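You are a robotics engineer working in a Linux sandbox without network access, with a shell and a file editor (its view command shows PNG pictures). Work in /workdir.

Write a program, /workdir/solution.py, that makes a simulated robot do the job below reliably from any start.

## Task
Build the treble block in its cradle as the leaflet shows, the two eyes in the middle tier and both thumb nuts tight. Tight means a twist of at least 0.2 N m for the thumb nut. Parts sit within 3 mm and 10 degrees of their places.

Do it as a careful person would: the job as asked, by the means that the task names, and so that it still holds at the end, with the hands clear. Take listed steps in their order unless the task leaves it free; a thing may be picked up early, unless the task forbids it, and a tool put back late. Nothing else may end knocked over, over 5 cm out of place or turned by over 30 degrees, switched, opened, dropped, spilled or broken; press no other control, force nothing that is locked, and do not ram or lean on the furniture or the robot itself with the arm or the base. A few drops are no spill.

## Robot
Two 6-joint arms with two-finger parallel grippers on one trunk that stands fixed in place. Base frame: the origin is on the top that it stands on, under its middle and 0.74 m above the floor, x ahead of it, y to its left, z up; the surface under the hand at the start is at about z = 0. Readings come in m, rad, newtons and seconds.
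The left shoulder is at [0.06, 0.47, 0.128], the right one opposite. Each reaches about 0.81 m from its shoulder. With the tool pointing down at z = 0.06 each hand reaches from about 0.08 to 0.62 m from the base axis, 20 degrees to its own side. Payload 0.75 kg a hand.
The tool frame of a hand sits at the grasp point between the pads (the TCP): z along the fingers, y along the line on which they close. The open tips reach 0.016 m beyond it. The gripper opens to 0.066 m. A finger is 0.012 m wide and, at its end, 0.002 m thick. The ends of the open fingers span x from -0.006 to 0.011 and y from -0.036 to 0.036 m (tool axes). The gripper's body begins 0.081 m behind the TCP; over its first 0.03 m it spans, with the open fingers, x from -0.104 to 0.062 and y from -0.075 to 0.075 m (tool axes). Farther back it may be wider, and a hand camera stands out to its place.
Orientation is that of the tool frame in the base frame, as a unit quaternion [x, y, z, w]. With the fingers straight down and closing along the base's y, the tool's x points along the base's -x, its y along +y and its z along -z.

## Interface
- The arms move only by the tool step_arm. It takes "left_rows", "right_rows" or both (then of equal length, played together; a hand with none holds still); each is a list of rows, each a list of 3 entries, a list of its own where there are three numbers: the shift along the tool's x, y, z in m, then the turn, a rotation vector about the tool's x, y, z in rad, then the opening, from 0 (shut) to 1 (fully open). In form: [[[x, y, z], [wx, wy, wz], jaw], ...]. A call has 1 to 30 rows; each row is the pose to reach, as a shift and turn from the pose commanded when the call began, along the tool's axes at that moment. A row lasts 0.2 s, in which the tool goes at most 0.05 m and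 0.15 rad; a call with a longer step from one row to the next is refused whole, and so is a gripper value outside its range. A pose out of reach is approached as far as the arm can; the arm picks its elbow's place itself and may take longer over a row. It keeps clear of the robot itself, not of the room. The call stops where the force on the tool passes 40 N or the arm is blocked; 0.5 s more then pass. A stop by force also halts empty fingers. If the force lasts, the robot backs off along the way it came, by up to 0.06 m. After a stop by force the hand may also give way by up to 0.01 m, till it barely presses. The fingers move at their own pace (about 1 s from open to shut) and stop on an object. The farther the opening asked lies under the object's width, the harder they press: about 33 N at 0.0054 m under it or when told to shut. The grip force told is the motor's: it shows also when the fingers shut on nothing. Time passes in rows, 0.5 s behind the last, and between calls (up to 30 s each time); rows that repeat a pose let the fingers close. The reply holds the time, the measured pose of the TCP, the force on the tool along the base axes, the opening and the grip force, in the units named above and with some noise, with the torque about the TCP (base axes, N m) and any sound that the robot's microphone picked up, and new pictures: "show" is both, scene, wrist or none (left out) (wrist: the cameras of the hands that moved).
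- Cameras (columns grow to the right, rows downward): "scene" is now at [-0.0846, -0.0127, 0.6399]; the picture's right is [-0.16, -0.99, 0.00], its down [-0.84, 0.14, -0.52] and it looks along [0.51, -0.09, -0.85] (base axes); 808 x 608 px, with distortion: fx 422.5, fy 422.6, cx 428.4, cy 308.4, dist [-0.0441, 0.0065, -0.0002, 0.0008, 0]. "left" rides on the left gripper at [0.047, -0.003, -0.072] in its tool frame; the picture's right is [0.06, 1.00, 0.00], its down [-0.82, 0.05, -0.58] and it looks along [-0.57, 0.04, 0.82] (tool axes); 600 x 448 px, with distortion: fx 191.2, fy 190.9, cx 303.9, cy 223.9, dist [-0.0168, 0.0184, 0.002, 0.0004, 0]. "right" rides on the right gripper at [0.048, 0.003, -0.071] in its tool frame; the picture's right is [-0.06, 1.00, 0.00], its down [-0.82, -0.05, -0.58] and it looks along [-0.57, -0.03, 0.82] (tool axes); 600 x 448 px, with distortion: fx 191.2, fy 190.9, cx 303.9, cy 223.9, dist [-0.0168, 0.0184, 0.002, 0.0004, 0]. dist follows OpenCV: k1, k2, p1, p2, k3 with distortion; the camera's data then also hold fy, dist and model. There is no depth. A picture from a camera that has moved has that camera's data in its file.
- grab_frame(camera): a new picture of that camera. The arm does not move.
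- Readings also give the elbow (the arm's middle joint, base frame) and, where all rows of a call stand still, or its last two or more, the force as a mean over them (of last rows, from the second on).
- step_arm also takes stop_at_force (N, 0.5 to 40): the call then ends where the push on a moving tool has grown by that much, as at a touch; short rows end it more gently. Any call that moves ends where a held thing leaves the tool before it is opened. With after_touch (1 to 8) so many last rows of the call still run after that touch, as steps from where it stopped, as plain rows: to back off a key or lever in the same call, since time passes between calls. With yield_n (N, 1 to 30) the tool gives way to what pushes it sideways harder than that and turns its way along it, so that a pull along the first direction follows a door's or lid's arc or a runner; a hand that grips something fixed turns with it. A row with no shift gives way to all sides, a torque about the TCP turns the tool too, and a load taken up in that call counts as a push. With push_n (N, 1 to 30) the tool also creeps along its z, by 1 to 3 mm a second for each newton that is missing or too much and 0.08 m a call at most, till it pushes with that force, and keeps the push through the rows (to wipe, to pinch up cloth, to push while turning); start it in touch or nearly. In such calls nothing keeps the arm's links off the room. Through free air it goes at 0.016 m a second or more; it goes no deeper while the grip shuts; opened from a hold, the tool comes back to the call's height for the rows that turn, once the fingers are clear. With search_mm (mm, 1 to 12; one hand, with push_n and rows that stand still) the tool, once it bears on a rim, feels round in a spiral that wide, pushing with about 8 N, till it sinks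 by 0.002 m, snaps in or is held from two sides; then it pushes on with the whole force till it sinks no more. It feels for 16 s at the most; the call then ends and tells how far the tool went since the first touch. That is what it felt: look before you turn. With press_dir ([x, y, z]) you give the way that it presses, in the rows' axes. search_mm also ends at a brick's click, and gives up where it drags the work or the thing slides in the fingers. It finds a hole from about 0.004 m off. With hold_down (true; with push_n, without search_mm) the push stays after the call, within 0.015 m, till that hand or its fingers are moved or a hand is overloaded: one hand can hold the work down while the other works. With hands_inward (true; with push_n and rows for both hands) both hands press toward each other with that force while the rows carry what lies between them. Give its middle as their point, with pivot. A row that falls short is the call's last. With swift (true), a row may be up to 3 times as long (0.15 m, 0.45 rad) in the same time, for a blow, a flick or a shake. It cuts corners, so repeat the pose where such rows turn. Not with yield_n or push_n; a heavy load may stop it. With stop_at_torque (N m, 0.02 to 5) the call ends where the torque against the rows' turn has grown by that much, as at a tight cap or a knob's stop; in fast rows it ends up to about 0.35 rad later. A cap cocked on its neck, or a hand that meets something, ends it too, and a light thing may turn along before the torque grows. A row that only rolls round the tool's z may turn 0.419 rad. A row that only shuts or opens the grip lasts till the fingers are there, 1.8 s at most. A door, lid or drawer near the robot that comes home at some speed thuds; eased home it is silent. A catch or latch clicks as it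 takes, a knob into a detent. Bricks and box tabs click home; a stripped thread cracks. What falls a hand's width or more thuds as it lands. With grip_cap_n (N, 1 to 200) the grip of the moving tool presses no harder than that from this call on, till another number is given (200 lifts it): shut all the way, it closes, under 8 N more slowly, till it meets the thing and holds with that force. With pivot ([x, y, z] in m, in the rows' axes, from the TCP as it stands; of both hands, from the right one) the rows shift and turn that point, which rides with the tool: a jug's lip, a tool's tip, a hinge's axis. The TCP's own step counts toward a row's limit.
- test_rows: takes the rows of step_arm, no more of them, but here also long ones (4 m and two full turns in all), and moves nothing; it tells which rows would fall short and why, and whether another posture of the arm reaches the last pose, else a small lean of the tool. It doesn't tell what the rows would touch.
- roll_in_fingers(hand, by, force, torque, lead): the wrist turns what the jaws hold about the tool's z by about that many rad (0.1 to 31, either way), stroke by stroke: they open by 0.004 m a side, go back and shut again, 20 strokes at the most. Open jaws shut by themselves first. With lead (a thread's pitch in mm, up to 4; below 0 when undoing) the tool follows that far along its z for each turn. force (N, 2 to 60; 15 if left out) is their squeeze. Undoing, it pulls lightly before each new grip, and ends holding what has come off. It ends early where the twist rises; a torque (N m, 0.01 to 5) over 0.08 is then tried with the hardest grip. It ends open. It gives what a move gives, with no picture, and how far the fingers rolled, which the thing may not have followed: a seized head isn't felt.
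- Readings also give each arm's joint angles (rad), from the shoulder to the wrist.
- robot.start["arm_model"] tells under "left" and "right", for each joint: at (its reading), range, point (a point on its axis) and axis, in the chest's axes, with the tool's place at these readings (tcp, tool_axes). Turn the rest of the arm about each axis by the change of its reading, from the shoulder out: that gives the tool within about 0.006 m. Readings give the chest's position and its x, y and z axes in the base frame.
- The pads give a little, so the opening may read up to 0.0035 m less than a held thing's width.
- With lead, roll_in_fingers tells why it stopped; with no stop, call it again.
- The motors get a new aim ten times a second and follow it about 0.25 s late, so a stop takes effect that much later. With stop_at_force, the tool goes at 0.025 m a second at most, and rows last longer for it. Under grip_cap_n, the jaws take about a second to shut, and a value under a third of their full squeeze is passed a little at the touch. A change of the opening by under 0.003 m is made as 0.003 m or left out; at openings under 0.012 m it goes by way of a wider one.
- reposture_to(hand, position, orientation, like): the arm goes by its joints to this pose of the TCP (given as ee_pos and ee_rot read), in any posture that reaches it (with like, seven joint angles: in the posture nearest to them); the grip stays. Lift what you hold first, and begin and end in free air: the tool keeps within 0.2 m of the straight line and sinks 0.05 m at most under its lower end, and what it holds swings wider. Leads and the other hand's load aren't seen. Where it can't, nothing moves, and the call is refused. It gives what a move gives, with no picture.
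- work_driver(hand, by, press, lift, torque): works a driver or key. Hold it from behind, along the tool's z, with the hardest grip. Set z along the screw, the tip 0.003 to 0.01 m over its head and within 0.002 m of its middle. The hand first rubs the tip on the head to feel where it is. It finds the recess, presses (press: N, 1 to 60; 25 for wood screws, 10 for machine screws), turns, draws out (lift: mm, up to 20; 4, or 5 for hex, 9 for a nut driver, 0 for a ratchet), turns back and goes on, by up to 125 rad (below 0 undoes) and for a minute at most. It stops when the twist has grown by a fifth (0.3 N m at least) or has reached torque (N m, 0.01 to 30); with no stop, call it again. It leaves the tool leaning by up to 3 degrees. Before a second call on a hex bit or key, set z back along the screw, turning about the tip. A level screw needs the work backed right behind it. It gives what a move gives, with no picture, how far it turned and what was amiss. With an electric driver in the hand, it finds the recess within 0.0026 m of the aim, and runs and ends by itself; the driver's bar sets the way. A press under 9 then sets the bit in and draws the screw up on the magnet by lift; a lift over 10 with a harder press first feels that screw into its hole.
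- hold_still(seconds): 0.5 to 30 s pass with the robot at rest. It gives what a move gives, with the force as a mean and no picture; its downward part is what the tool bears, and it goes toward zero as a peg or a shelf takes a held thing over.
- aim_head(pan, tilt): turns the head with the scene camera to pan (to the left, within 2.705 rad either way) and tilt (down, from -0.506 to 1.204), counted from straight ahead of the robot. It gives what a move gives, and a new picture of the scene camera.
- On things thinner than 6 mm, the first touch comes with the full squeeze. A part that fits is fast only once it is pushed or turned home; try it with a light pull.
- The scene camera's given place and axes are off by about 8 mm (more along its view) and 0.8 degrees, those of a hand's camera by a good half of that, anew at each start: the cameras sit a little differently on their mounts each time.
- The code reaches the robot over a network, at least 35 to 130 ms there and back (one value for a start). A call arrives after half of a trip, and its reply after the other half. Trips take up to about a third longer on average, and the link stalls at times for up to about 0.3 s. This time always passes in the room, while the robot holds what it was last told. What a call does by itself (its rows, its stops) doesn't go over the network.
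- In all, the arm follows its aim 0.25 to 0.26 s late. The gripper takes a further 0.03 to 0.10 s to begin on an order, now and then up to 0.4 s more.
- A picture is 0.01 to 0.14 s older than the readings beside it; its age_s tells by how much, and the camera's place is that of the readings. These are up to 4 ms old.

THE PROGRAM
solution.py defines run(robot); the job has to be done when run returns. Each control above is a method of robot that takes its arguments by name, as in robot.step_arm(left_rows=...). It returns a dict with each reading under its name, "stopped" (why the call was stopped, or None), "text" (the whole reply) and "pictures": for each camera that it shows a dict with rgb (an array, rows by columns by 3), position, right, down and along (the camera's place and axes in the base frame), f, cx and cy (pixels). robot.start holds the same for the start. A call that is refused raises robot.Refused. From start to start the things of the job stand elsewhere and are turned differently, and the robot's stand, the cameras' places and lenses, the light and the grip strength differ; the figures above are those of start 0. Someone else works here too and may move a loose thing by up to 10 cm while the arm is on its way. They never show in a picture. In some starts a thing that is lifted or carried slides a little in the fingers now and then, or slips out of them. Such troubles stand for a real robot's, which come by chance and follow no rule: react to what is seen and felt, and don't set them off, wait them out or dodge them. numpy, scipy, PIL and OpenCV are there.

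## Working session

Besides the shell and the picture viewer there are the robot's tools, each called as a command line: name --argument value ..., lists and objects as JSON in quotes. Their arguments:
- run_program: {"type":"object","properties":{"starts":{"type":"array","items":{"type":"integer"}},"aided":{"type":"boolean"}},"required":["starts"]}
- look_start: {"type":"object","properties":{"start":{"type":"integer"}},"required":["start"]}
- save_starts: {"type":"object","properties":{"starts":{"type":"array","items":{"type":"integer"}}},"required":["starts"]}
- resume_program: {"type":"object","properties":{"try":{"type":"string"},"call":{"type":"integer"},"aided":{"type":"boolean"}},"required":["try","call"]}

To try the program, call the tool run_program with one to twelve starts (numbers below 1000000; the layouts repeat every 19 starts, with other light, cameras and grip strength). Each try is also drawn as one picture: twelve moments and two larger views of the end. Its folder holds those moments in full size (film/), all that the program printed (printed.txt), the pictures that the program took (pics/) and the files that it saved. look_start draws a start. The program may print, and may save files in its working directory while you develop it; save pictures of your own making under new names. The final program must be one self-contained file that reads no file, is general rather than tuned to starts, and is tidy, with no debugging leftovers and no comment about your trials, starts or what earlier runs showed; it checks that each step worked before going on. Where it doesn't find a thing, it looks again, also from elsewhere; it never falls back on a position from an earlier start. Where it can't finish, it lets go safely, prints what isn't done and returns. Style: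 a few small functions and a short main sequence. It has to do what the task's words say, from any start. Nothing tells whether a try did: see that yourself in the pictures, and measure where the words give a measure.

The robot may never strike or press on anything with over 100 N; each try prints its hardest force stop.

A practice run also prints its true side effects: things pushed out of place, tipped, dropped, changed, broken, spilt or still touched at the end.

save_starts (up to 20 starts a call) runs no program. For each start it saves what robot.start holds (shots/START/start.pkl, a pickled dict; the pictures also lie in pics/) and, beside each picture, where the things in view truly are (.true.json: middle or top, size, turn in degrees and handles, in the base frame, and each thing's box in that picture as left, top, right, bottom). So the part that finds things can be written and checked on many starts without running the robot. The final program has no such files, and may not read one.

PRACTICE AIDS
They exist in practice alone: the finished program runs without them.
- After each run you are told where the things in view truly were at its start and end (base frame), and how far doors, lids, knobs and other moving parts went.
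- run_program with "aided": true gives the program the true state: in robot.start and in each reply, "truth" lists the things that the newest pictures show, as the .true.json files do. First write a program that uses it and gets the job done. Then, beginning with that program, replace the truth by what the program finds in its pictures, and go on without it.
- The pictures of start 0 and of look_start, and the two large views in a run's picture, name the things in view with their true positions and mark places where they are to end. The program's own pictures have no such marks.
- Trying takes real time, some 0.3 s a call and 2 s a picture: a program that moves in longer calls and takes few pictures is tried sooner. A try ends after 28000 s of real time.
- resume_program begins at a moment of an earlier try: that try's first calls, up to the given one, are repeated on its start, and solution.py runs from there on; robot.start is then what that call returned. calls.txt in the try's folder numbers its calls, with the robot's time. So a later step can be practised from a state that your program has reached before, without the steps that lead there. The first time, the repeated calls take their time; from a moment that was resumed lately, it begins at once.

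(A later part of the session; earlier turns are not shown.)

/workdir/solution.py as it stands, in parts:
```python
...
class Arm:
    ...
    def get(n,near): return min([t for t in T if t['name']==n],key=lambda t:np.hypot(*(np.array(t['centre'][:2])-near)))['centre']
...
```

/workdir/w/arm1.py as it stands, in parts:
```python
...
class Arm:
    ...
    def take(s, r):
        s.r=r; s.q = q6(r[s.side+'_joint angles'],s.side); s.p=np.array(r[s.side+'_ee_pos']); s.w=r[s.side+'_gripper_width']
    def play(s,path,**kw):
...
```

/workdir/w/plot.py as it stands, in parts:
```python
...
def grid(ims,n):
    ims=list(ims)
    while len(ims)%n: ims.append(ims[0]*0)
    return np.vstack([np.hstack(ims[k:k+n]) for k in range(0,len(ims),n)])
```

run_program --starts '[2]' --aided true

```text
start 2: the program crashed; ended at 597 s after 217 calls; force stops 0; side effects: none; picture: runs/006_start2/film.png
truly, at the start (base frame, m): bolted cheek middle [0.524, 0.336, 0.054], turned 15.0 degrees; wooden spacer middle [0.411, 0.388, 0.009], turned -132.0 degrees; wooden spacer middle [0.326, 0.162, 0.009], turned -53.0 degrees; sheave bush middle [0.181, -0.268, 0.008], turned -57.0 degrees; block sheave middle [0.197, -0.029, 0.008], turned 55.0 degrees; block partition middle [0.418, -0.175, 0.005], turned 10.0 degrees; large eye spacer middle [0.292, 0.268, 0.009], turned -47.0 degrees; small eye spacer middle [0.333, 0.493, 0.009], turned 114.0 degrees; sheave bush middle [0.341, -0.07, 0.008], turned 167.0 degrees; block sheave middle [0.511, -0.069, 0.008], turned -48.0 degrees; block partition middle [0.583, -0.282, 0.005], turned -86.0 degrees; wooden spacer middle [0.441, 0.478, 0.009], turned 117.0 degrees; wooden spacer middle [0.244, 0.404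, 0.009], turned 120.0 degrees; sheave bush middle [0.264, -0.092, 0.008], turned 142.0 degrees; block sheave middle [0.32, -0.339, 0.008], turned -80.0 degrees; strapped cheek middle [0.481, 0.196, 0.007], turned -63.0 degrees
truly, at the end (base frame, m): bolted cheek middle [0.524, 0.336, 0.054], turned 15.0 degrees; wooden spacer middle [0.411, 0.388, 0.009], turned -132.0 degrees; wooden spacer middle [0.326, 0.162, 0.009], turned -53.0 degrees; sheave bush middle [0.181, -0.268, 0.008], turned -57.0 degrees; block sheave middle [0.197, -0.029, 0.008], turned 55.0 degrees; block partition middle [0.418, -0.175, 0.005], turned 10.0 degrees; large eye spacer middle [0.39, 0.272, 0.009], turned -43.0 degrees; small eye spacer middle [0.333, 0.493, 0.009], turned 114.0 degrees; sheave bush middle [0.341, -0.07, 0.008], turned 167.0 degrees; block sheave middle [0.511, -0.069, 0.008], turned -48.0 degrees; block partition middle [0.583, -0.282, 0.005], turned -86.0 degrees; wooden spacer middle [0.441, 0.478, 0.009], turned 117.0 degrees; wooden spacer middle [0.244, 0.404, 0.009], turned 120.0 degrees; sheave bush middle [0.264, -0.092, 0.008], turned 142.0 degrees; block sheave middle [0.32, -0.339, 0.008], turned -80.0 degrees; strapped cheek middle [0.481, 0.196, 0.007], turned -63.0 degrees
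["right hand out of reach, approached as far as the arm can: row 11 (row 11: the arm would meet the robot's body; short by 0.009 m and 0.0 rad)"]
["right hand out of reach, approached as far as the arm can: row 2 (row 2: the arm would meet the robot's body; short by 0.004 m and 0.122 rad)"]
Traceback (most recent call last):
  File "solution.py", line 98, in run
    try: main(robot)
         ~~~~^^^^^^^
  File "solution.py", line 116, in main
    else: a.go(p+[0,0,0.02],R); a.go(p,R,show='wrist',hold=2)
          ~~~~^^^^^^^^^^^^^^^^
  File "solution.py", line 79, in go
    q=ik(np.array(p,float),R,s.side); assert okq(q),(p,q); return s.goq(q,**kw)
                                                                  ~~~~~^^^^^^^^
  File "solution.py", line 75, in goq
    r=s.play(path,**kw)
  File "solution.py", line 66, in play
    print([l for l in r['text'].split('\n') if 'reach' in l or 'short' in l or 'stop' in l]); s.sync(s.q)
                                                                                              ~~~~~~^^^^^
  File "solution.py", line 56, in sync
    p,R=fk(q,s.side); s.take(s.robot.reposture_to(hand=s.side,position=p.tolist(),orientation=quat(R))); s.qc=q.copy()
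                             ~~~~~~~~~~~~~~~~~~~~^^^^^^^^^^^^^^^^^^^^^^^^^^^^^^^^^^^^^^^^^^^^^^^^^^^^^
  File "solution.py", line 40, in call
    r=f(**kw); s.log.append((name,kw,s._strip(r),s.tag)); return r
Refused: it found no way there; nothing moved
```

```bash
cd /workdir; cat runs/006_start2/printed.txt | grep -v '^ ' | cut -c1-200 | head -40; cat > w/ld.py <<'EOF'
import sys,glob,pickle,cv2; sys.path.insert(0,'/workdir/w')
from kin0 import *
def load(run):
    f=glob.glob(f'/workdir/runs/{run}*/log.pkl')[0] if isinstance(run,str) else sorted(glob.glob('/workdir/runs/*/log.pkl'))[run]
    log=pickle.load(open(f,'rb')); out=[]
    for i,(n,kw,r,t) in enumerate(log):
        for c,p in r.get('pictures',{}).items():
            p=dict(p); p['rgb']=cv2.imdecode(p['rgb'],1); p['cam']=c; p['r']=r; p['i']=i; p['tag']=t; out.append(p)
    return log,out
EOF
python3 - <<'EOF'
import sys; sys.path.insert(0,'w')
from ld import *; from plot import grid
log,P=load('006'); print(len(P))
ims=[]
for k,p in enumerate(P):
    im=cv2.resize(p['rgb'][...,::-1],(180,134),interpolation=cv2.INTER_AREA); cv2.putText(im,str(k),(2,128),0,.5,(255,255,255)); ims.append(im)
cv2.imwrite('w/a.png',grid(ims,10))
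EOF
```

```text
["right hand out of reach, approached as far as the arm can: row 11 (row 11: the arm would meet the robot's body; short by 0.009 m and 0.0 rad)"]
["right hand out of reach, approached as far as the arm can: row 2 (row 2: the arm would meet the robot's body; short by 0.004 m and 0.122 rad)"]
Traceback (most recent call last):
Refused: it found no way there; nothing moved
101
```

View /workdir/w/a.png

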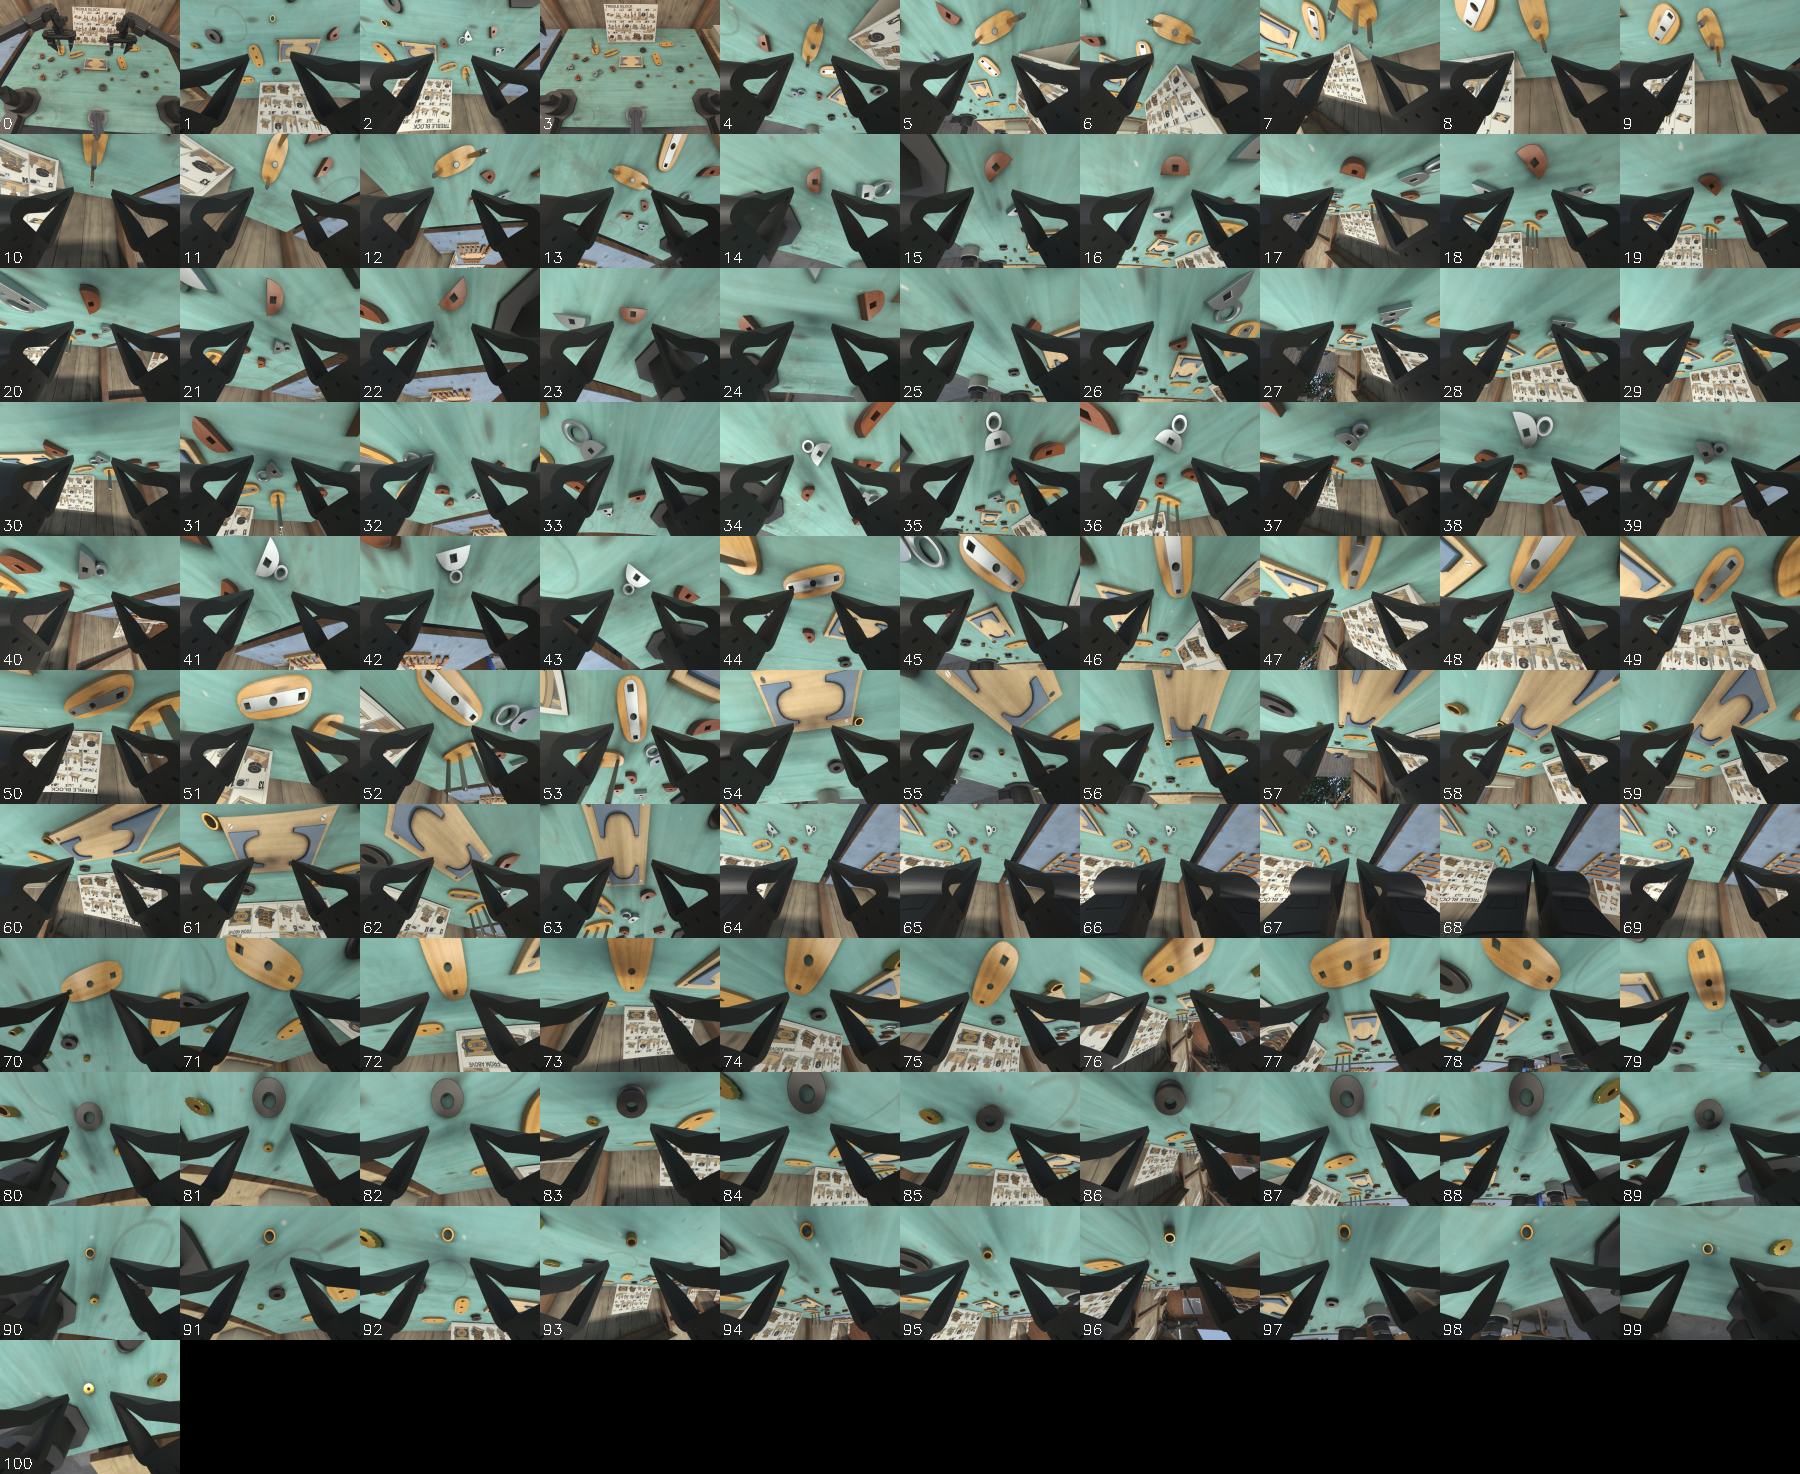

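```bash
cd /workdir; python3 - <<'EOF'
import sys; sys.path.insert(0,'w')
from ld import *; from plot import grid
log,P=load('006')
def crop(im,u,v,s): 
    return cv2.resize(cv2.getRectSubPix(np.ascontiguousarray(im),(2*s,2*s),(u,v)),(440,440),interpolation=cv2.INTER_CUBIC)
g=lambda k:P[k]['rgb'][...,::-1]
o=lambda f:cv2.imread(f'runs/003_start2/pics/{f}.png')
ims=[crop(o('021_left'),240,150,25),crop(o('021_left'),312,148,25),crop(o('013_left'),297,92,25),crop(g(7),305,110,55),
 crop(g(92),294,97,32),crop(g(93),303,112,32),crop(g(100),297,165,30),crop(g(82),290,90,75),
 crop(g(83),305,100,65),crop(o('025_left'),312,160,62),crop(g(35),325,100,80),crop(g(37),305,105,65)]
cv2.imwrite('w/a.png',grid(ims,4))
EOF
```

```text
(no output)
```

View /workdir/w/a.png

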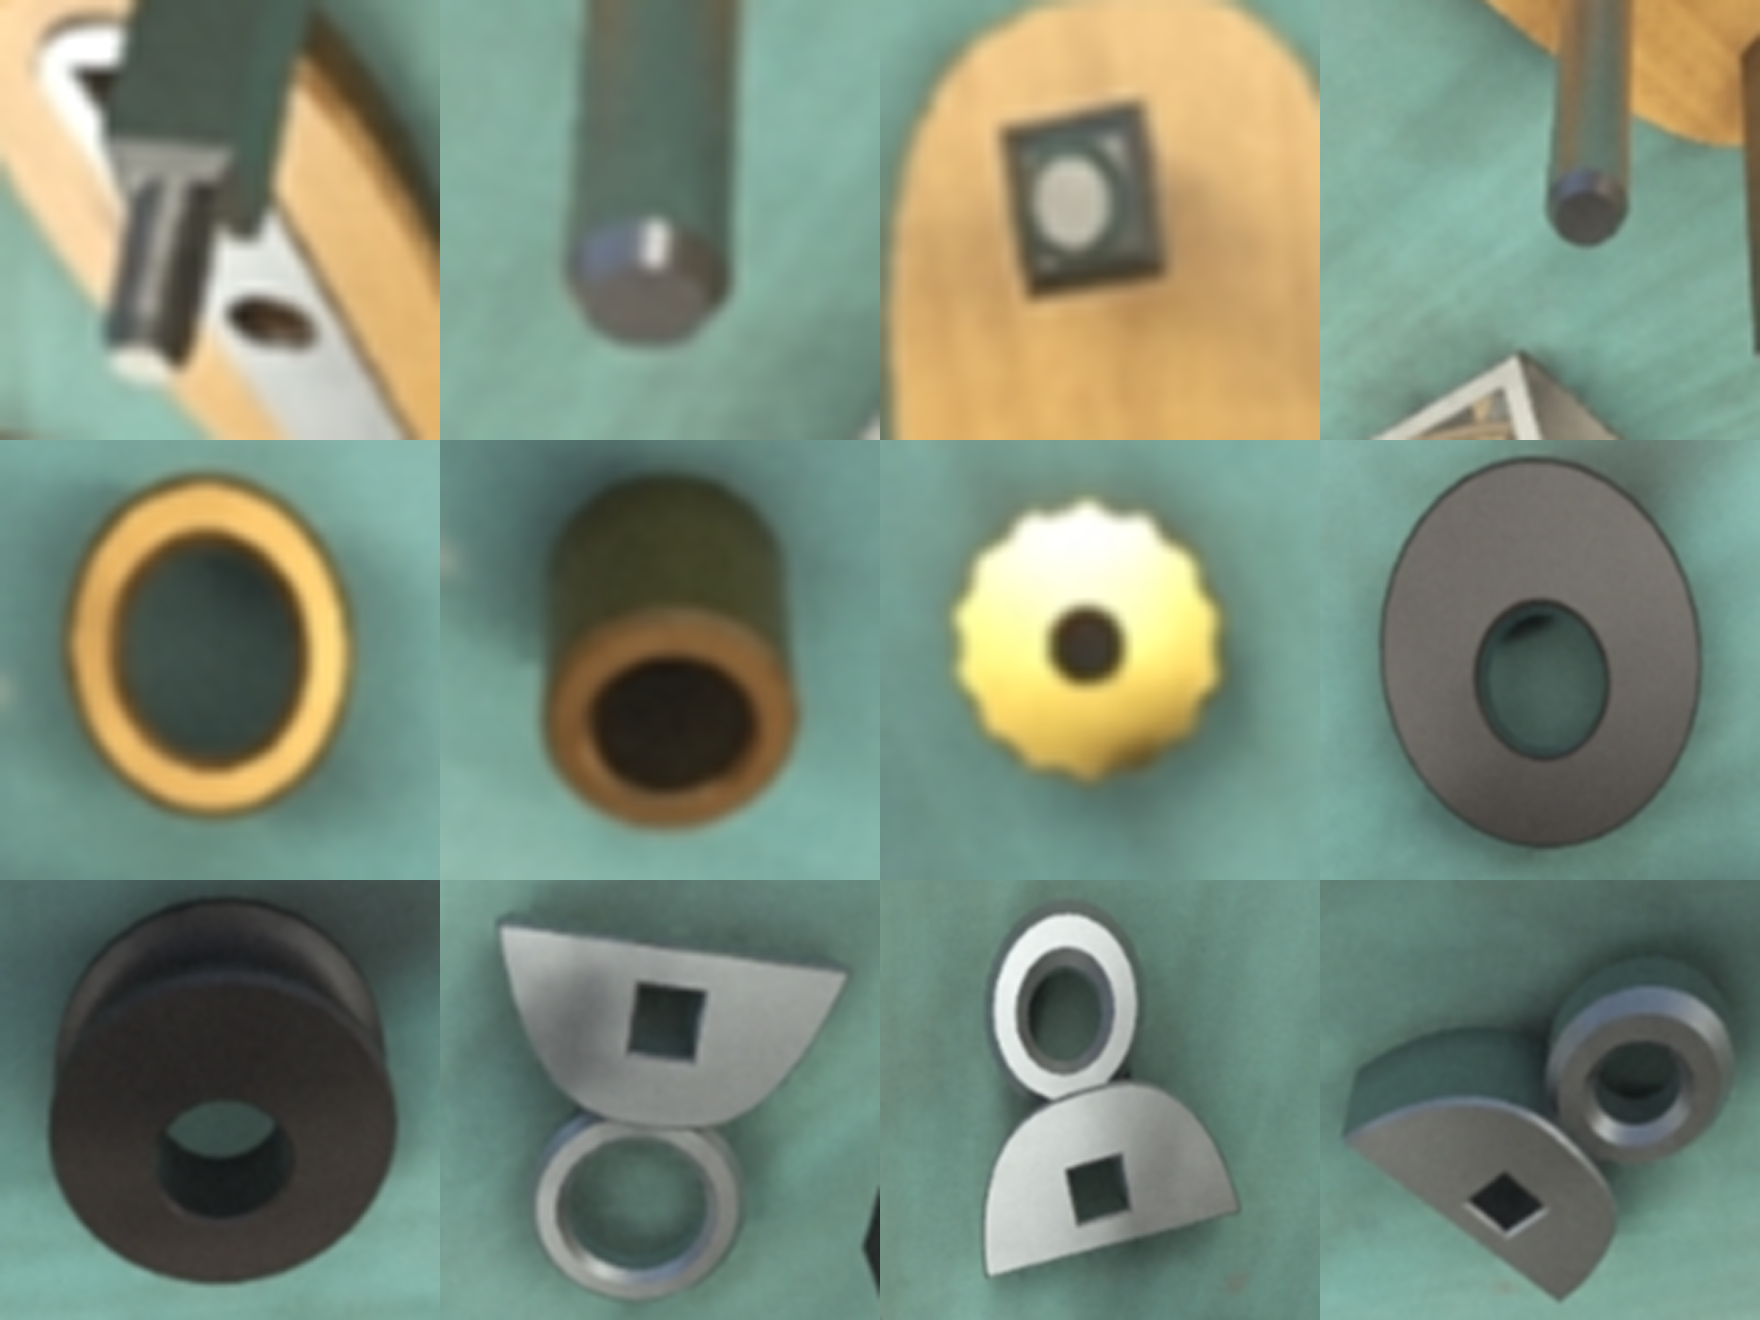

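```bash
cd /workdir
cat > w/vis1.py <<'EOF'
import numpy as np, cv2
from scipy.spatial.transform import Rotation as Rot
MM=1e-3
def pose(R=np.eye(3),p=(0,0,0)):
    T=np.eye(4); T[:3,:3]=R; T[:3,3]=p; return T
def inv(T): return pose(T[:3,:3].T,-T[:3,:3].T@T[:3,3])
def app(T,P): return P@T[:3,:3].T+T[:3,3]
def twist(x): return pose(Rot.from_rotvec(x[3:]).as_matrix(),x[:3])
def untwist(T): return np.r_[T[:3,3],Rot.from_matrix(T[:3,:3]).as_rotvec()]
def flat(x,y,yaw,z=0): return twist(np.array([x,y,z,0,0,yaw]))
def circle(r,x=0,n=48):
    a=np.arange(n)*2*np.pi/n; return np.c_[x+r*np.cos(a),r*np.sin(a)]
def rect(a,b,x=0): return np.array([[x+a,b],[x-a,b],[x-a,-b],[x+a,-b]],float)
def oval(a,b,e,n=96):
    t=np.arange(n)*2*np.pi/n; c,s=np.cos(t),np.sin(t); r=(abs(c)**e+abs(s)**e)**(-1/e); return np.c_[a*r*c,b*r*s]
def cap(a,b,e,x0,n=33):
    t0=np.arctan2((1-(x0/a)**e)**(1/e),x0/a); t=np.linspace(-t0,t0,n); c,s=np.cos(t),np.sin(t); r=(abs(c)**e+abs(s)**e)**(-1/e); return np.c_[a*r*c,b*r*s]
class Prism:
    def __init__(s,loops,z0,z1,walls=None,foot=True,top=True,counts=None):
        s.loops=[np.array(l)*MM for l in loops]; s.z0,s.z1=z0*MM,z1*MM; s.walls=walls; s.foot=foot; s.top=top
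        o=s.loops[0]; s.c=(o.min(0)+o.max(0))/2; s.r=np.linalg.norm(o-s.c,axis=1).max(); s.mask=None
    def sample(s,ref=None):
        ref=ref or s; P=[];T=[];K=[]
        for li,(l,lr) in enumerate(zip(s.loops,ref.loops)):
            d=np.linalg.norm(np.roll(lr,-1,0)-lr,axis=1); cum=np.r_[0,np.cumsum(d)]; n=int(cum[-1]/1.5e-3); at=(np.arange(n)+.5)*cum[-1]/n
            i=np.searchsorted(cum,at)-1; f=(at-cum[i])/d[i]; e=np.roll(l,-1,0)-l; p=l[i]+f[:,None]*e[i]; t=e[i]/np.linalg.norm(e[i],axis=1)[:,None]
            for z,on,k in ((s.z1,s.top,0),(s.z0,s.foot and li==0,1)):
                if on: P.append(np.c_[p,np.full(n,z)]); T.append(np.c_[t,np.zeros(n)]); K.append(np.full(n,k+2*(li>0)))
        s.P,s.T,s.K=(np.vstack(P),np.vstack(T),np.concatenate(K)) if P else (np.zeros((0,3)),np.zeros((0,3)),np.zeros(0,int))
        s.nz=max(2,int((ref.z1-ref.z0)/1.5e-3)); return s
    def edges(s,eye):
        if not s.walls: return s.P,s.T,s.K
        if s.walls=='round':
            d=eye[:2]-s.c; a=np.arctan2(d[1],d[0]); h=np.arccos(min(1,s.r/max(1e-6,np.linalg.norm(d)))); c=s.c+s.r*np.array([[np.cos(a+h),np.sin(a+h)],[np.cos(a-h),np.sin(a-h)]])
        else: c=s.loops[0]
        z=s.z0+(np.arange(s.nz)+.5)/s.nz*(s.z1-s.z0); W=np.c_[np.repeat(c,s.nz,0),np.tile(z,len(c))]
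        return np.vstack([s.P,W]),np.vstack([s.T,np.tile([0,0,1.],(len(W),1))]),np.r_[s.K,np.full(len(W),4)]
    def hides(s,P,eye):
        if s.mask is None:
            n=int(2*s.r/1e-4)+5; m=np.zeros((n,n),np.uint8); s.o=s.c-s.r-2e-4
            cv2.fillPoly(m,[np.round((l-s.o)/1e-4*16).astype(np.int32) for l in s.loops],1,shift=4); s.mask=cv2.erode(m,np.ones((5,5),np.uint8))>0
        d=eye-P; dz=np.where(abs(d[:,2])<1e-9,1e-9,d[:,2]); ta,tb=(s.z0+1e-4-P[:,2])/dz,(s.z1-1e-4-P[:,2])/dz
        o=P[:,:2]-s.c; a=(d[:,:2]**2).sum(1)+1e-12; b=(o*d[:,:2]).sum(1)/a; h=b*b-((o*o).sum(1)-s.r**2)/a; w=np.sqrt(np.maximum(h,0))
        lo=np.maximum(np.maximum(np.minimum(ta,tb),-b-w),0); hi=np.minimum(np.minimum(np.maximum(ta,tb),-b+w),1); k=np.nonzero(hi>lo)[0]
        t=lo[k,None]+(hi-lo)[k,None]*np.linspace(0.04,0.96,9); q=((P[k,None,:2]+t[...,None]*d[k,None,:2]-s.o)/1e-4+.5).astype(int)
        out=np.zeros(len(P),bool); out[k]=s.mask[q[...,1],q[...,0]].any(1); return out
DIM=dict(a=63,b=29,e=2.6,bx=48,ph=5.5,pc=6.5,pt=10, sx=35,sh=5.5,st=17,sa=63,sb=29, 
  lx=82,lo=20,li=13,lz0=3,lz1=14, mx=74.5,mo=13.5,mi=7,mz0=3,mz1=14, bo=10,bi=6.6,bt=16, so=26,si=10.5,sht=16,
  ta=58,tb=13,te=6,tz0=12,tz1=14, kt=12,kb=5,kz=96,kr=3,kz2=109,kp=6,kpz=104, no=13,ni=3.2,nt=14,
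  ca=90,cb=55,cz=12,ga=64,gb=30,gx0=36,gx1=82,gy=38,gz=18,wx=82,wy=47,wr=4)
def build(D,ref=None):
    g=type('D',(),D); M={}
    holes=[rect(g.ph,g.ph,g.bx),rect(g.ph,g.ph,-g.bx),circle(g.pc)]; plate=oval(g.a,g.b,g.e)
    M['block partition']=[Prism([plate]+holes,0,g.pt)]
    M['strapped cheek']=[Prism([plate],0,g.tz0),Prism([oval(g.ta,g.tb,g.te)]+holes,g.tz0,g.tz1,foot=False)]
    sp=lambda:Prism([cap(g.sa,g.sb,g.e,g.sx)-[g.bx,0],rect(g.sh,g.sh)],0,g.st)
    M['wooden spacer']=[sp()]
    M['large eye spacer']=[sp(),Prism([circle(g.lo,g.lx-g.bx),circle(g.li,g.lx-g.bx)],g.lz0,g.lz1,foot=False)]
    M['small eye spacer']=[sp(),Prism([circle(g.mo,g.mx-g.bx),circle(g.mi,g.mx-g.bx)],g.mz0,g.mz1,foot=False)]
    M['sheave bush']=[Prism([circle(g.bo),circle(g.bi)],0,g.bt,'round')]
    M['block sheave']=[Prism([circle(g.so),circle(g.si)],0,g.sht)]
    M['thumb nut']=[Prism([circle(g.no),circle(g.ni)],0,g.nt,'round')]
    M['bolted cheek']=[Prism([plate],0,g.kt),Prism([circle(g.kp)],g.kt,g.kpz,'round')]+[p for x in (g.bx,-g.bx) for p in (Prism([rect(g.kb,g.kb,x)],g.kt,g.kz,'flat'),Prism([circle(g.kr,x)],g.kz,g.kz2,'round',foot=False))]
    blue=np.vstack([cap(g.ga,g.gb,g.e,g.gx0),[[g.gx0,g.gy],[g.gx1,g.gy],[g.gx1,-g.gy],[g.gx0,-g.gy]]])
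    M['cradle']=[Prism([rect(g.ca,g.cb)],0,g.cz),Prism([blue],g.cz,g.gz),Prism([-blue],g.cz,g.gz)]+[Prism([circle(g.wr,sx*g.wx)+[0,sy*g.wy]],g.cz,g.cz+.3,foot=False) for sx in(1,-1) for sy in(1,-1)]
    for n in M:
        for i,p in enumerate(M[n]): p.sample(ref[n][i] if ref else None)
    return M
def edges(model,eye):
    E=[p.edges(eye) for p in model]; return [np.concatenate([e[k] for e in E]) for k in range(3)]
def hidden(model,P,eye):
    h=np.zeros(len(P),bool)
    for p in model: h|=p.hides(P,eye)
    return h
class View:
    def __init__(s,pic):
        s.pic=pic; s.img=pic['rgb'].astype(np.float32); s.f=np.array([pic['f'],pic['fy']]); s.c=np.array([pic['cx'],pic['cy']]); s.d=np.array(pic['dist'])
        s.read=pose(Rot.from_matrix(np.c_[pic['right'],pic['down'],pic['along']]).as_matrix(),pic['position']); s.T=s.read.copy(); s.free=np.ones(s.img.shape[:2],bool); s.st=None
    def px(s,P):
        z=np.maximum(P[...,2],1e-4); x,y=np.clip(P[...,0]/z,-2.5,2.5),np.clip(P[...,1]/z,-2.5,2.5); r=x*x+y*y; k1,k2,p1,p2,k3=s.d; g=1+r*(k1+r*(k2+r*k3))
        return np.stack([x*g+2*p1*x*y+p2*(r+2*x*x),y*g+p1*(r+2*y*y)+2*p2*x*y],-1)*s.f+s.c
    def rays(s,uv):
        K=np.array([[s.f[0],0,s.c[0]],[0,s.f[1],s.c[1]],[0,0,1]]); xy=cv2.undistortPoints(np.array(uv,float).reshape(-1,1,2),K,s.d)[:,0]; return np.c_[xy,np.ones(len(xy))]
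    def inside(s,uv,m=3):
        h,w=s.free.shape; ok=(uv[:,0]>m)&(uv[:,0]<w-1-m)&(uv[:,1]>m)&(uv[:,1]<h-1-m); k=np.nonzero(ok)[0]; ok[k]=s.free[uv[k,1].astype(int),uv[k,0].astype(int)]; return ok
    def normals(s,Pc,Tc):
        uv=s.px(Pc); t=s.px(Pc+1e-4*Tc)-uv; L=np.linalg.norm(t,axis=1)+1e-12; t/=L[:,None]; return uv,np.c_[-t[:,1],t[:,0]],L*15
    def search(s,uv,n,reach):
        st=np.arange(-reach-1,reach+1.01,.5); g=uv[:,None]+st[None,:,None]*n[:,None]; t=np.c_[n[:,1],-n[:,0]][:,None]
        pr=sum(cv2.remap(s.img,(g+k*t).astype(np.float32),None,cv2.INTER_CUBIC,borderMode=cv2.BORDER_REPLICATE) for k in (-.8,0,.8))/3
        G=np.linalg.norm(pr[:,2:]-pr[:,:-2],axis=2); st=st[2:-2]; c=G[:,1:-1]; pk=(c>=G[:,:-2])&(c>G[:,2:])
        sc=pk*c/(c+25)*np.exp(-.5*(st/reach*1.3)**2); i=sc.argmax(1); k=np.arange(len(i)); a,b,cc=G[k,i],G[k,i+1],G[k,i+2]
        return st[i]+.25*(a-cc)/np.minimum(a-2*b+cc,-1e-6)*(sc[k,i]>0), np.where(sc[k,i]>0,b*b/(b*b+15**2),0)
    def strength(s,uv,n):
        if s.st is None:
            im=cv2.GaussianBlur(s.img,(0,0),.8); gx,gy=cv2.Sobel(im,-1,1,0)/8,cv2.Sobel(im,-1,0,1)/8
            a,b,e=(gx*gx-gy*gy).sum(2),2*(gx*gy).sum(2),(gx*gx+gy*gy).sum(2); s.st=cv2.GaussianBlur(np.dstack([a,b])/(e+8**2)[...,None]*s.free[...,None],(0,0),.8)
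        v=cv2.remap(s.st,uv.astype(np.float32),None,cv2.INTER_LINEAR); return v[...,0]*(n[...,0]**2-n[...,1]**2)+v[...,1]*2*n[...,0]*n[...,1]
def seen_edges(v,model,Tcb,others=()):
    eye=inv(Tcb)[:3,3]; P,T,K=edges(model,eye); Pc=app(Tcb,P); uv=v.px(Pc); ok=(Pc[:,2]>0.02)&v.inside(uv); k=np.nonzero(ok)[0]; k=k[~hidden(model,P[k],eye)]
    for m,Tco in others:
        To=inv(Tco); k=k[~hidden(m,app(To,Pc[k]),To[:3,3])]
    return k,Pc[k],T[k]@Tcb[:3,:3].T,K[k]
def draw(v,bodies,scale=2,box=None):
    x0,y0,x1,y1=box or (0,0,v.img.shape[1],v.img.shape[0])
    im=cv2.resize(v.pic['rgb'][y0:y1,x0:x1,::-1],None,fx=scale,fy=scale,interpolation=cv2.INTER_CUBIC)
    for i,(m,Tcb) in enumerate(bodies):
        k,Pc,Tc,K=seen_edges(v,m,Tcb,bodies[:i]+bodies[i+1:])
        for u in (v.px(Pc)-[x0,y0]+.5)*scale-.5: cv2.circle(im,tuple(np.round(u*8).astype(int)),6,(255,0,255),-1,cv2.LINE_AA,3)
    return im
EOF
python3 - <<'EOF'
import sys; sys.path.insert(0,'w')
from ld import *; from plot import grid; from vis1 import *
log,P=load('006'); M=build(DIM)
print(P[5]['r']['truth'][0] if isinstance(P[5]['r']['truth'],list) else P[5]['r']['truth'].keys())
OFF={'wooden spacer':1,'large eye spacer':20.5,'small eye spacer':13.5}
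ims=[]
for k in [2,5,7,35,51,61]:
    v=View(P[k]); T=P[k]['r']['truth']; T=T['things'] if isinstance(T,dict) else T
    B=[(M[t['name']],inv(v.T)@flat(*t['centre'][:2],np.radians(t['yaw']))@flat(-OFF.get(t['name'],0)*MM,0,0)) for t in T]+[(M['cradle'],inv(v.T)@flat(.365,.025,np.pi/2))]
    ims.append(draw(v,B,1.5,(100,0,500,300)))
cv2.imwrite('w/a.png',grid(ims,3))
EOF
```

```text
{'name': 'bolted cheek', 'centre': [0.524, 0.336, 0.054], 'size': [0.126, 0.058, 0.109], 'yaw': 15.0, 'tilt': 0, 'foot_top_z': [0.0, 0.109]}
```

View /workdir/w/a.png

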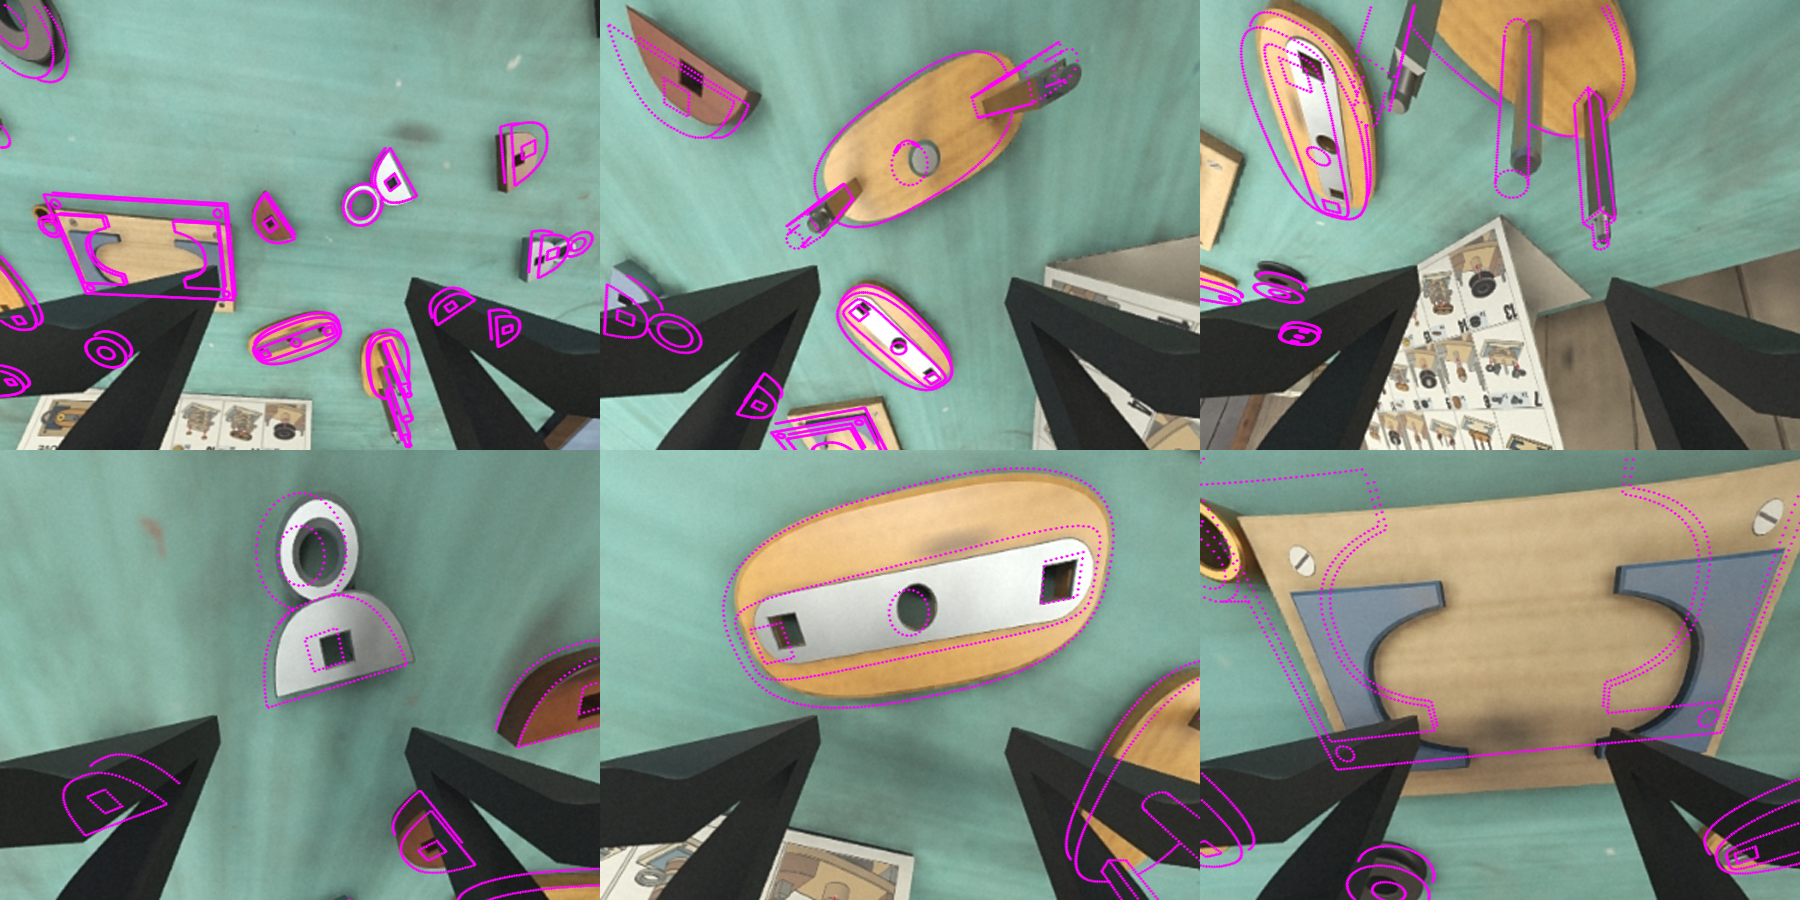

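```bash
cd /workdir; cat > w/ba1.py <<'EOF'
import sys; sys.path.insert(0,'/workdir/w')
from ld import *; from plot import *; from vis1 import *
OFF={'wooden spacer':1,'large eye spacer':20.5,'small eye spacer':13.5}
def finger_masks(P):
    out={}
    for c in ('left','right'):
        S=[p['rgb'].max(2) for p in P if p['cam']==c and p['r'].get(c+'_gripper_width',0)>0.064]
        m=(np.percentile(np.array(S[:40]),80,axis=0)<85).astype(np.uint8); m[:150]=0; m[260:]=1
        out[c]=cv2.dilate(m,np.ones((9,9),np.uint8))==0
    return out
def lin(v,Pc,Tc,reach):
    uv,n,L=v.normals(Pc,Tc); r,w=v.search(uv,n,reach); z=Pc[:,2]
    G=np.stack([((v.px(Pc+e*1e-5)-uv)*n).sum(1)/1e-5 for e in np.eye(3)],1)
    return r,w*np.minimum(1,L),G
def coarse(v,Pc,Tc,R=14):
    uv,n,L=v.normals(Pc,Tc); k=np.linspace(0,len(uv)-1,min(200,len(uv))).astype(int); g=np.mgrid[-R:R+1,-R:R+1].reshape(2,-1).T
    sc=v.strength(uv[k][None]+g[:,None],n[k][None]).mean(1); i=sc.argmax(); return g[i],sc[i]
def fit_cam(v,bodies,rough=True,sig=(.01,.05)):
    pr=np.diag(1/np.r_[[sig[0]]*3,[sig[1]]*3]**2); T0=v.T.copy()
    def solve(J,r,w):
        e=untwist(inv(T0)@v.T); H=J.T@(J*w[:,None])+pr; x=np.linalg.solve(H,J.T@(w*r)-pr@e); v.T=v.T@twist(x); return H
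    def vis():
        B=[(m,inv(v.T)@T) for m,T in bodies]; B=[b for b in B if np.linalg.norm(b[1][:3,3])<0.45]
        return [seen_edges(v,m,T,[b for j,b in enumerate(B) if j!=i and len(b[0])>4]) for i,(m,T) in enumerate(B)]
    if rough:
        C=[]
        for k,Pc,Tc,K in vis():
            if len(k)<60: continue
            d,sc=coarse(v,Pc,Tc); c=Pc.mean(0)
            if sc>.2: C.append((app(v.T,c),v.px(c)+d))
        if C:
            W,U=map(np.array,zip(*C))
            for it in range(8):
                Pc=app(inv(v.T),W); uv=v.px(Pc); G=np.stack([(v.px(Pc+e*1e-5)-uv)/1e-5 for e in np.eye(3)],2).reshape(-1,3); PP=np.repeat(Pc,2,0)
                r=(U-uv).ravel(); solve(-np.c_[G,np.cross(PP,G)],r,1/(1+(r/max(1.5,8-it))**2)/4)
    for reach in ((6,4,3,2,2) if rough else (3,2)):
        E=vis()
        if not E: return 0
        Pc,Tc=np.vstack([e[1] for e in E]),np.vstack([e[2] for e in E])
        if len(Pc)<10: return 0
        r,w,G=lin(v,Pc,Tc,reach); w=w/(1+(r/(reach/3))**2); v.H=solve(-np.c_[G,np.cross(Pc,G)],r,w)
    return (abs(r)<.7).mean()
def truth_bodies(p):
    return [(t['name'],tuple(t['centre']),flat(*t['centre'][:2],np.radians(t['yaw']))@flat(-OFF.get(t['name'],0)*MM,0,0)) for t in p['r']['truth'] if t['tilt']==0 and t['foot_top_z'][0]<0.002]
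def ortho(v,T,z,box,res=0.25):
    x,y=np.meshgrid(np.arange(box[0],box[1],res),np.arange(box[2],box[3],res)); uv=v.px(app(inv(v.T)@T,np.dstack([x,y,x*0+z])*MM)).astype(np.float32)
    return cv2.remap(v.pic['rgb'][...,::-1].copy(),uv,None,cv2.INTER_CUBIC)
EOF
cat > w/t3.py <<'EOF'
from ba1 import *
import time
log,P=load('006'); D=dict(DIM); D.update(bx=46,ta=55,tb=12,te=8,mo=13,kpz=98,kz=94); M=build(D); F=finger_masks(P); out={}
t=time.time()
for k,p in enumerate(P):
    if p['cam']=='scene' or p['r'][p['cam']+'_gripper_width']<0.064: continue
    v=View(p); v.free=F[p['cam']]
    s=fit_cam(v,[(M[n],T) for n,c,T in truth_bodies(p)]); out[k]=v.T
    e=untwist(inv(v.read)@v.T)
    if k%4==0: print(k,p['cam'],round(s,2),np.round(e[:3]*1000,1),np.round(np.degrees(e[3:]),1))
print(time.time()-t)
pickle.dump(out,open('w/cams.pkl','wb'))
ims=[]
for k in (54,61):
    v=View(P[k]); v.T=out[k]; im=ortho(v,flat(.385,.02,np.pi/2),12,(-100,100,-70,70))
    for x in range(0,800,80): cv2.line(im,(x,0),(x,600),(255,255,255))
    for y in range(40,600,80): cv2.line(im,(0,y),(800,y),(255,255,255))
    ims.append(im)
cv2.imwrite('w/a.png',np.hstack(ims))
EOF
python3 w/t3.py
```

```text
4 left 0.73 [-4.2  2.7 -3.5] [-0.9  0.8 -2.2]
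8 left 0.64 [-3.3  4.9 -2.3] [ 0.7  1.4 -2.3]
12 left 0.53 [-4.9  3.5 -3.3] [-0.5  1.9 -1.4]
16 left 0.73 [-2.  -0.7 -7.2] [-1.6 -0.3 -1.7]
20 left 0.63 [-1.4  7.6 -5.2] [ 0.4  1.7 -1.6]
24 left 0.59 [-6.4 -3.4 -0.2] [-0.1  1.3  0.7]
28 left 0.73 [ 1.7  5.8 -3.1] [ 0.7 -0.7 -1.8]
32 left 0.61 [ 0.9 11.1 -1.5] [ 1.9 -0.6 -0.3]
36 left 0.63 [-3.4  3.4 -3.7] [ 0.2  0.8 -1.8]
40 left 0.48 [-1.9  8.3 -1.3] [ 0.9  1.2 -0.8]
44 left 0.5 [-4.7  1.1 -3.8] [-1.5  0.6 -2.2]
48 left 0.55 [-2.5  3.4 -3.9] [-0.2  0.5 -1.3]
52 left 0.59 [-1.9  4.8 -2.9] [-0.1  0.8 -1.7]
56 left 0.68 [-3.8  3.2 -2.7] [ 0.9  0.9 -2. ]
60 left 0.75 [-3.7  2.4 -1.1] [ 0.   2.1 -1.3]
72 right 0.83 [-0.6  8.8  5. ] [ 2.5  1.3 -0. ]
76 right 0.66 [-0.8  6.1  1. ] [-1.1  0.9  0. ]
80 right 0.69 [4.7 5.1 4.8] [ 0.5 -0.8 -1.4]
84 right 0.81 [ 5.5 -0.4  1. ] [-2.7 -1.7 -0.1]
88 right 0.67 [ 0.1 -2.5  1.4] [-4.9  1.9  1.8]
92 right 0.63 [ 4.1 11.6 -0. ] [ 3.4  0.1 -0.9]
96 right 0.72 [1.  3.1 2.1] [-2.3  0.9 -0.6]
100 right 0.89 [ 1.7  0.2 -3.3] [-1.1 -1.6 -0.5]
7.534960031509399
```

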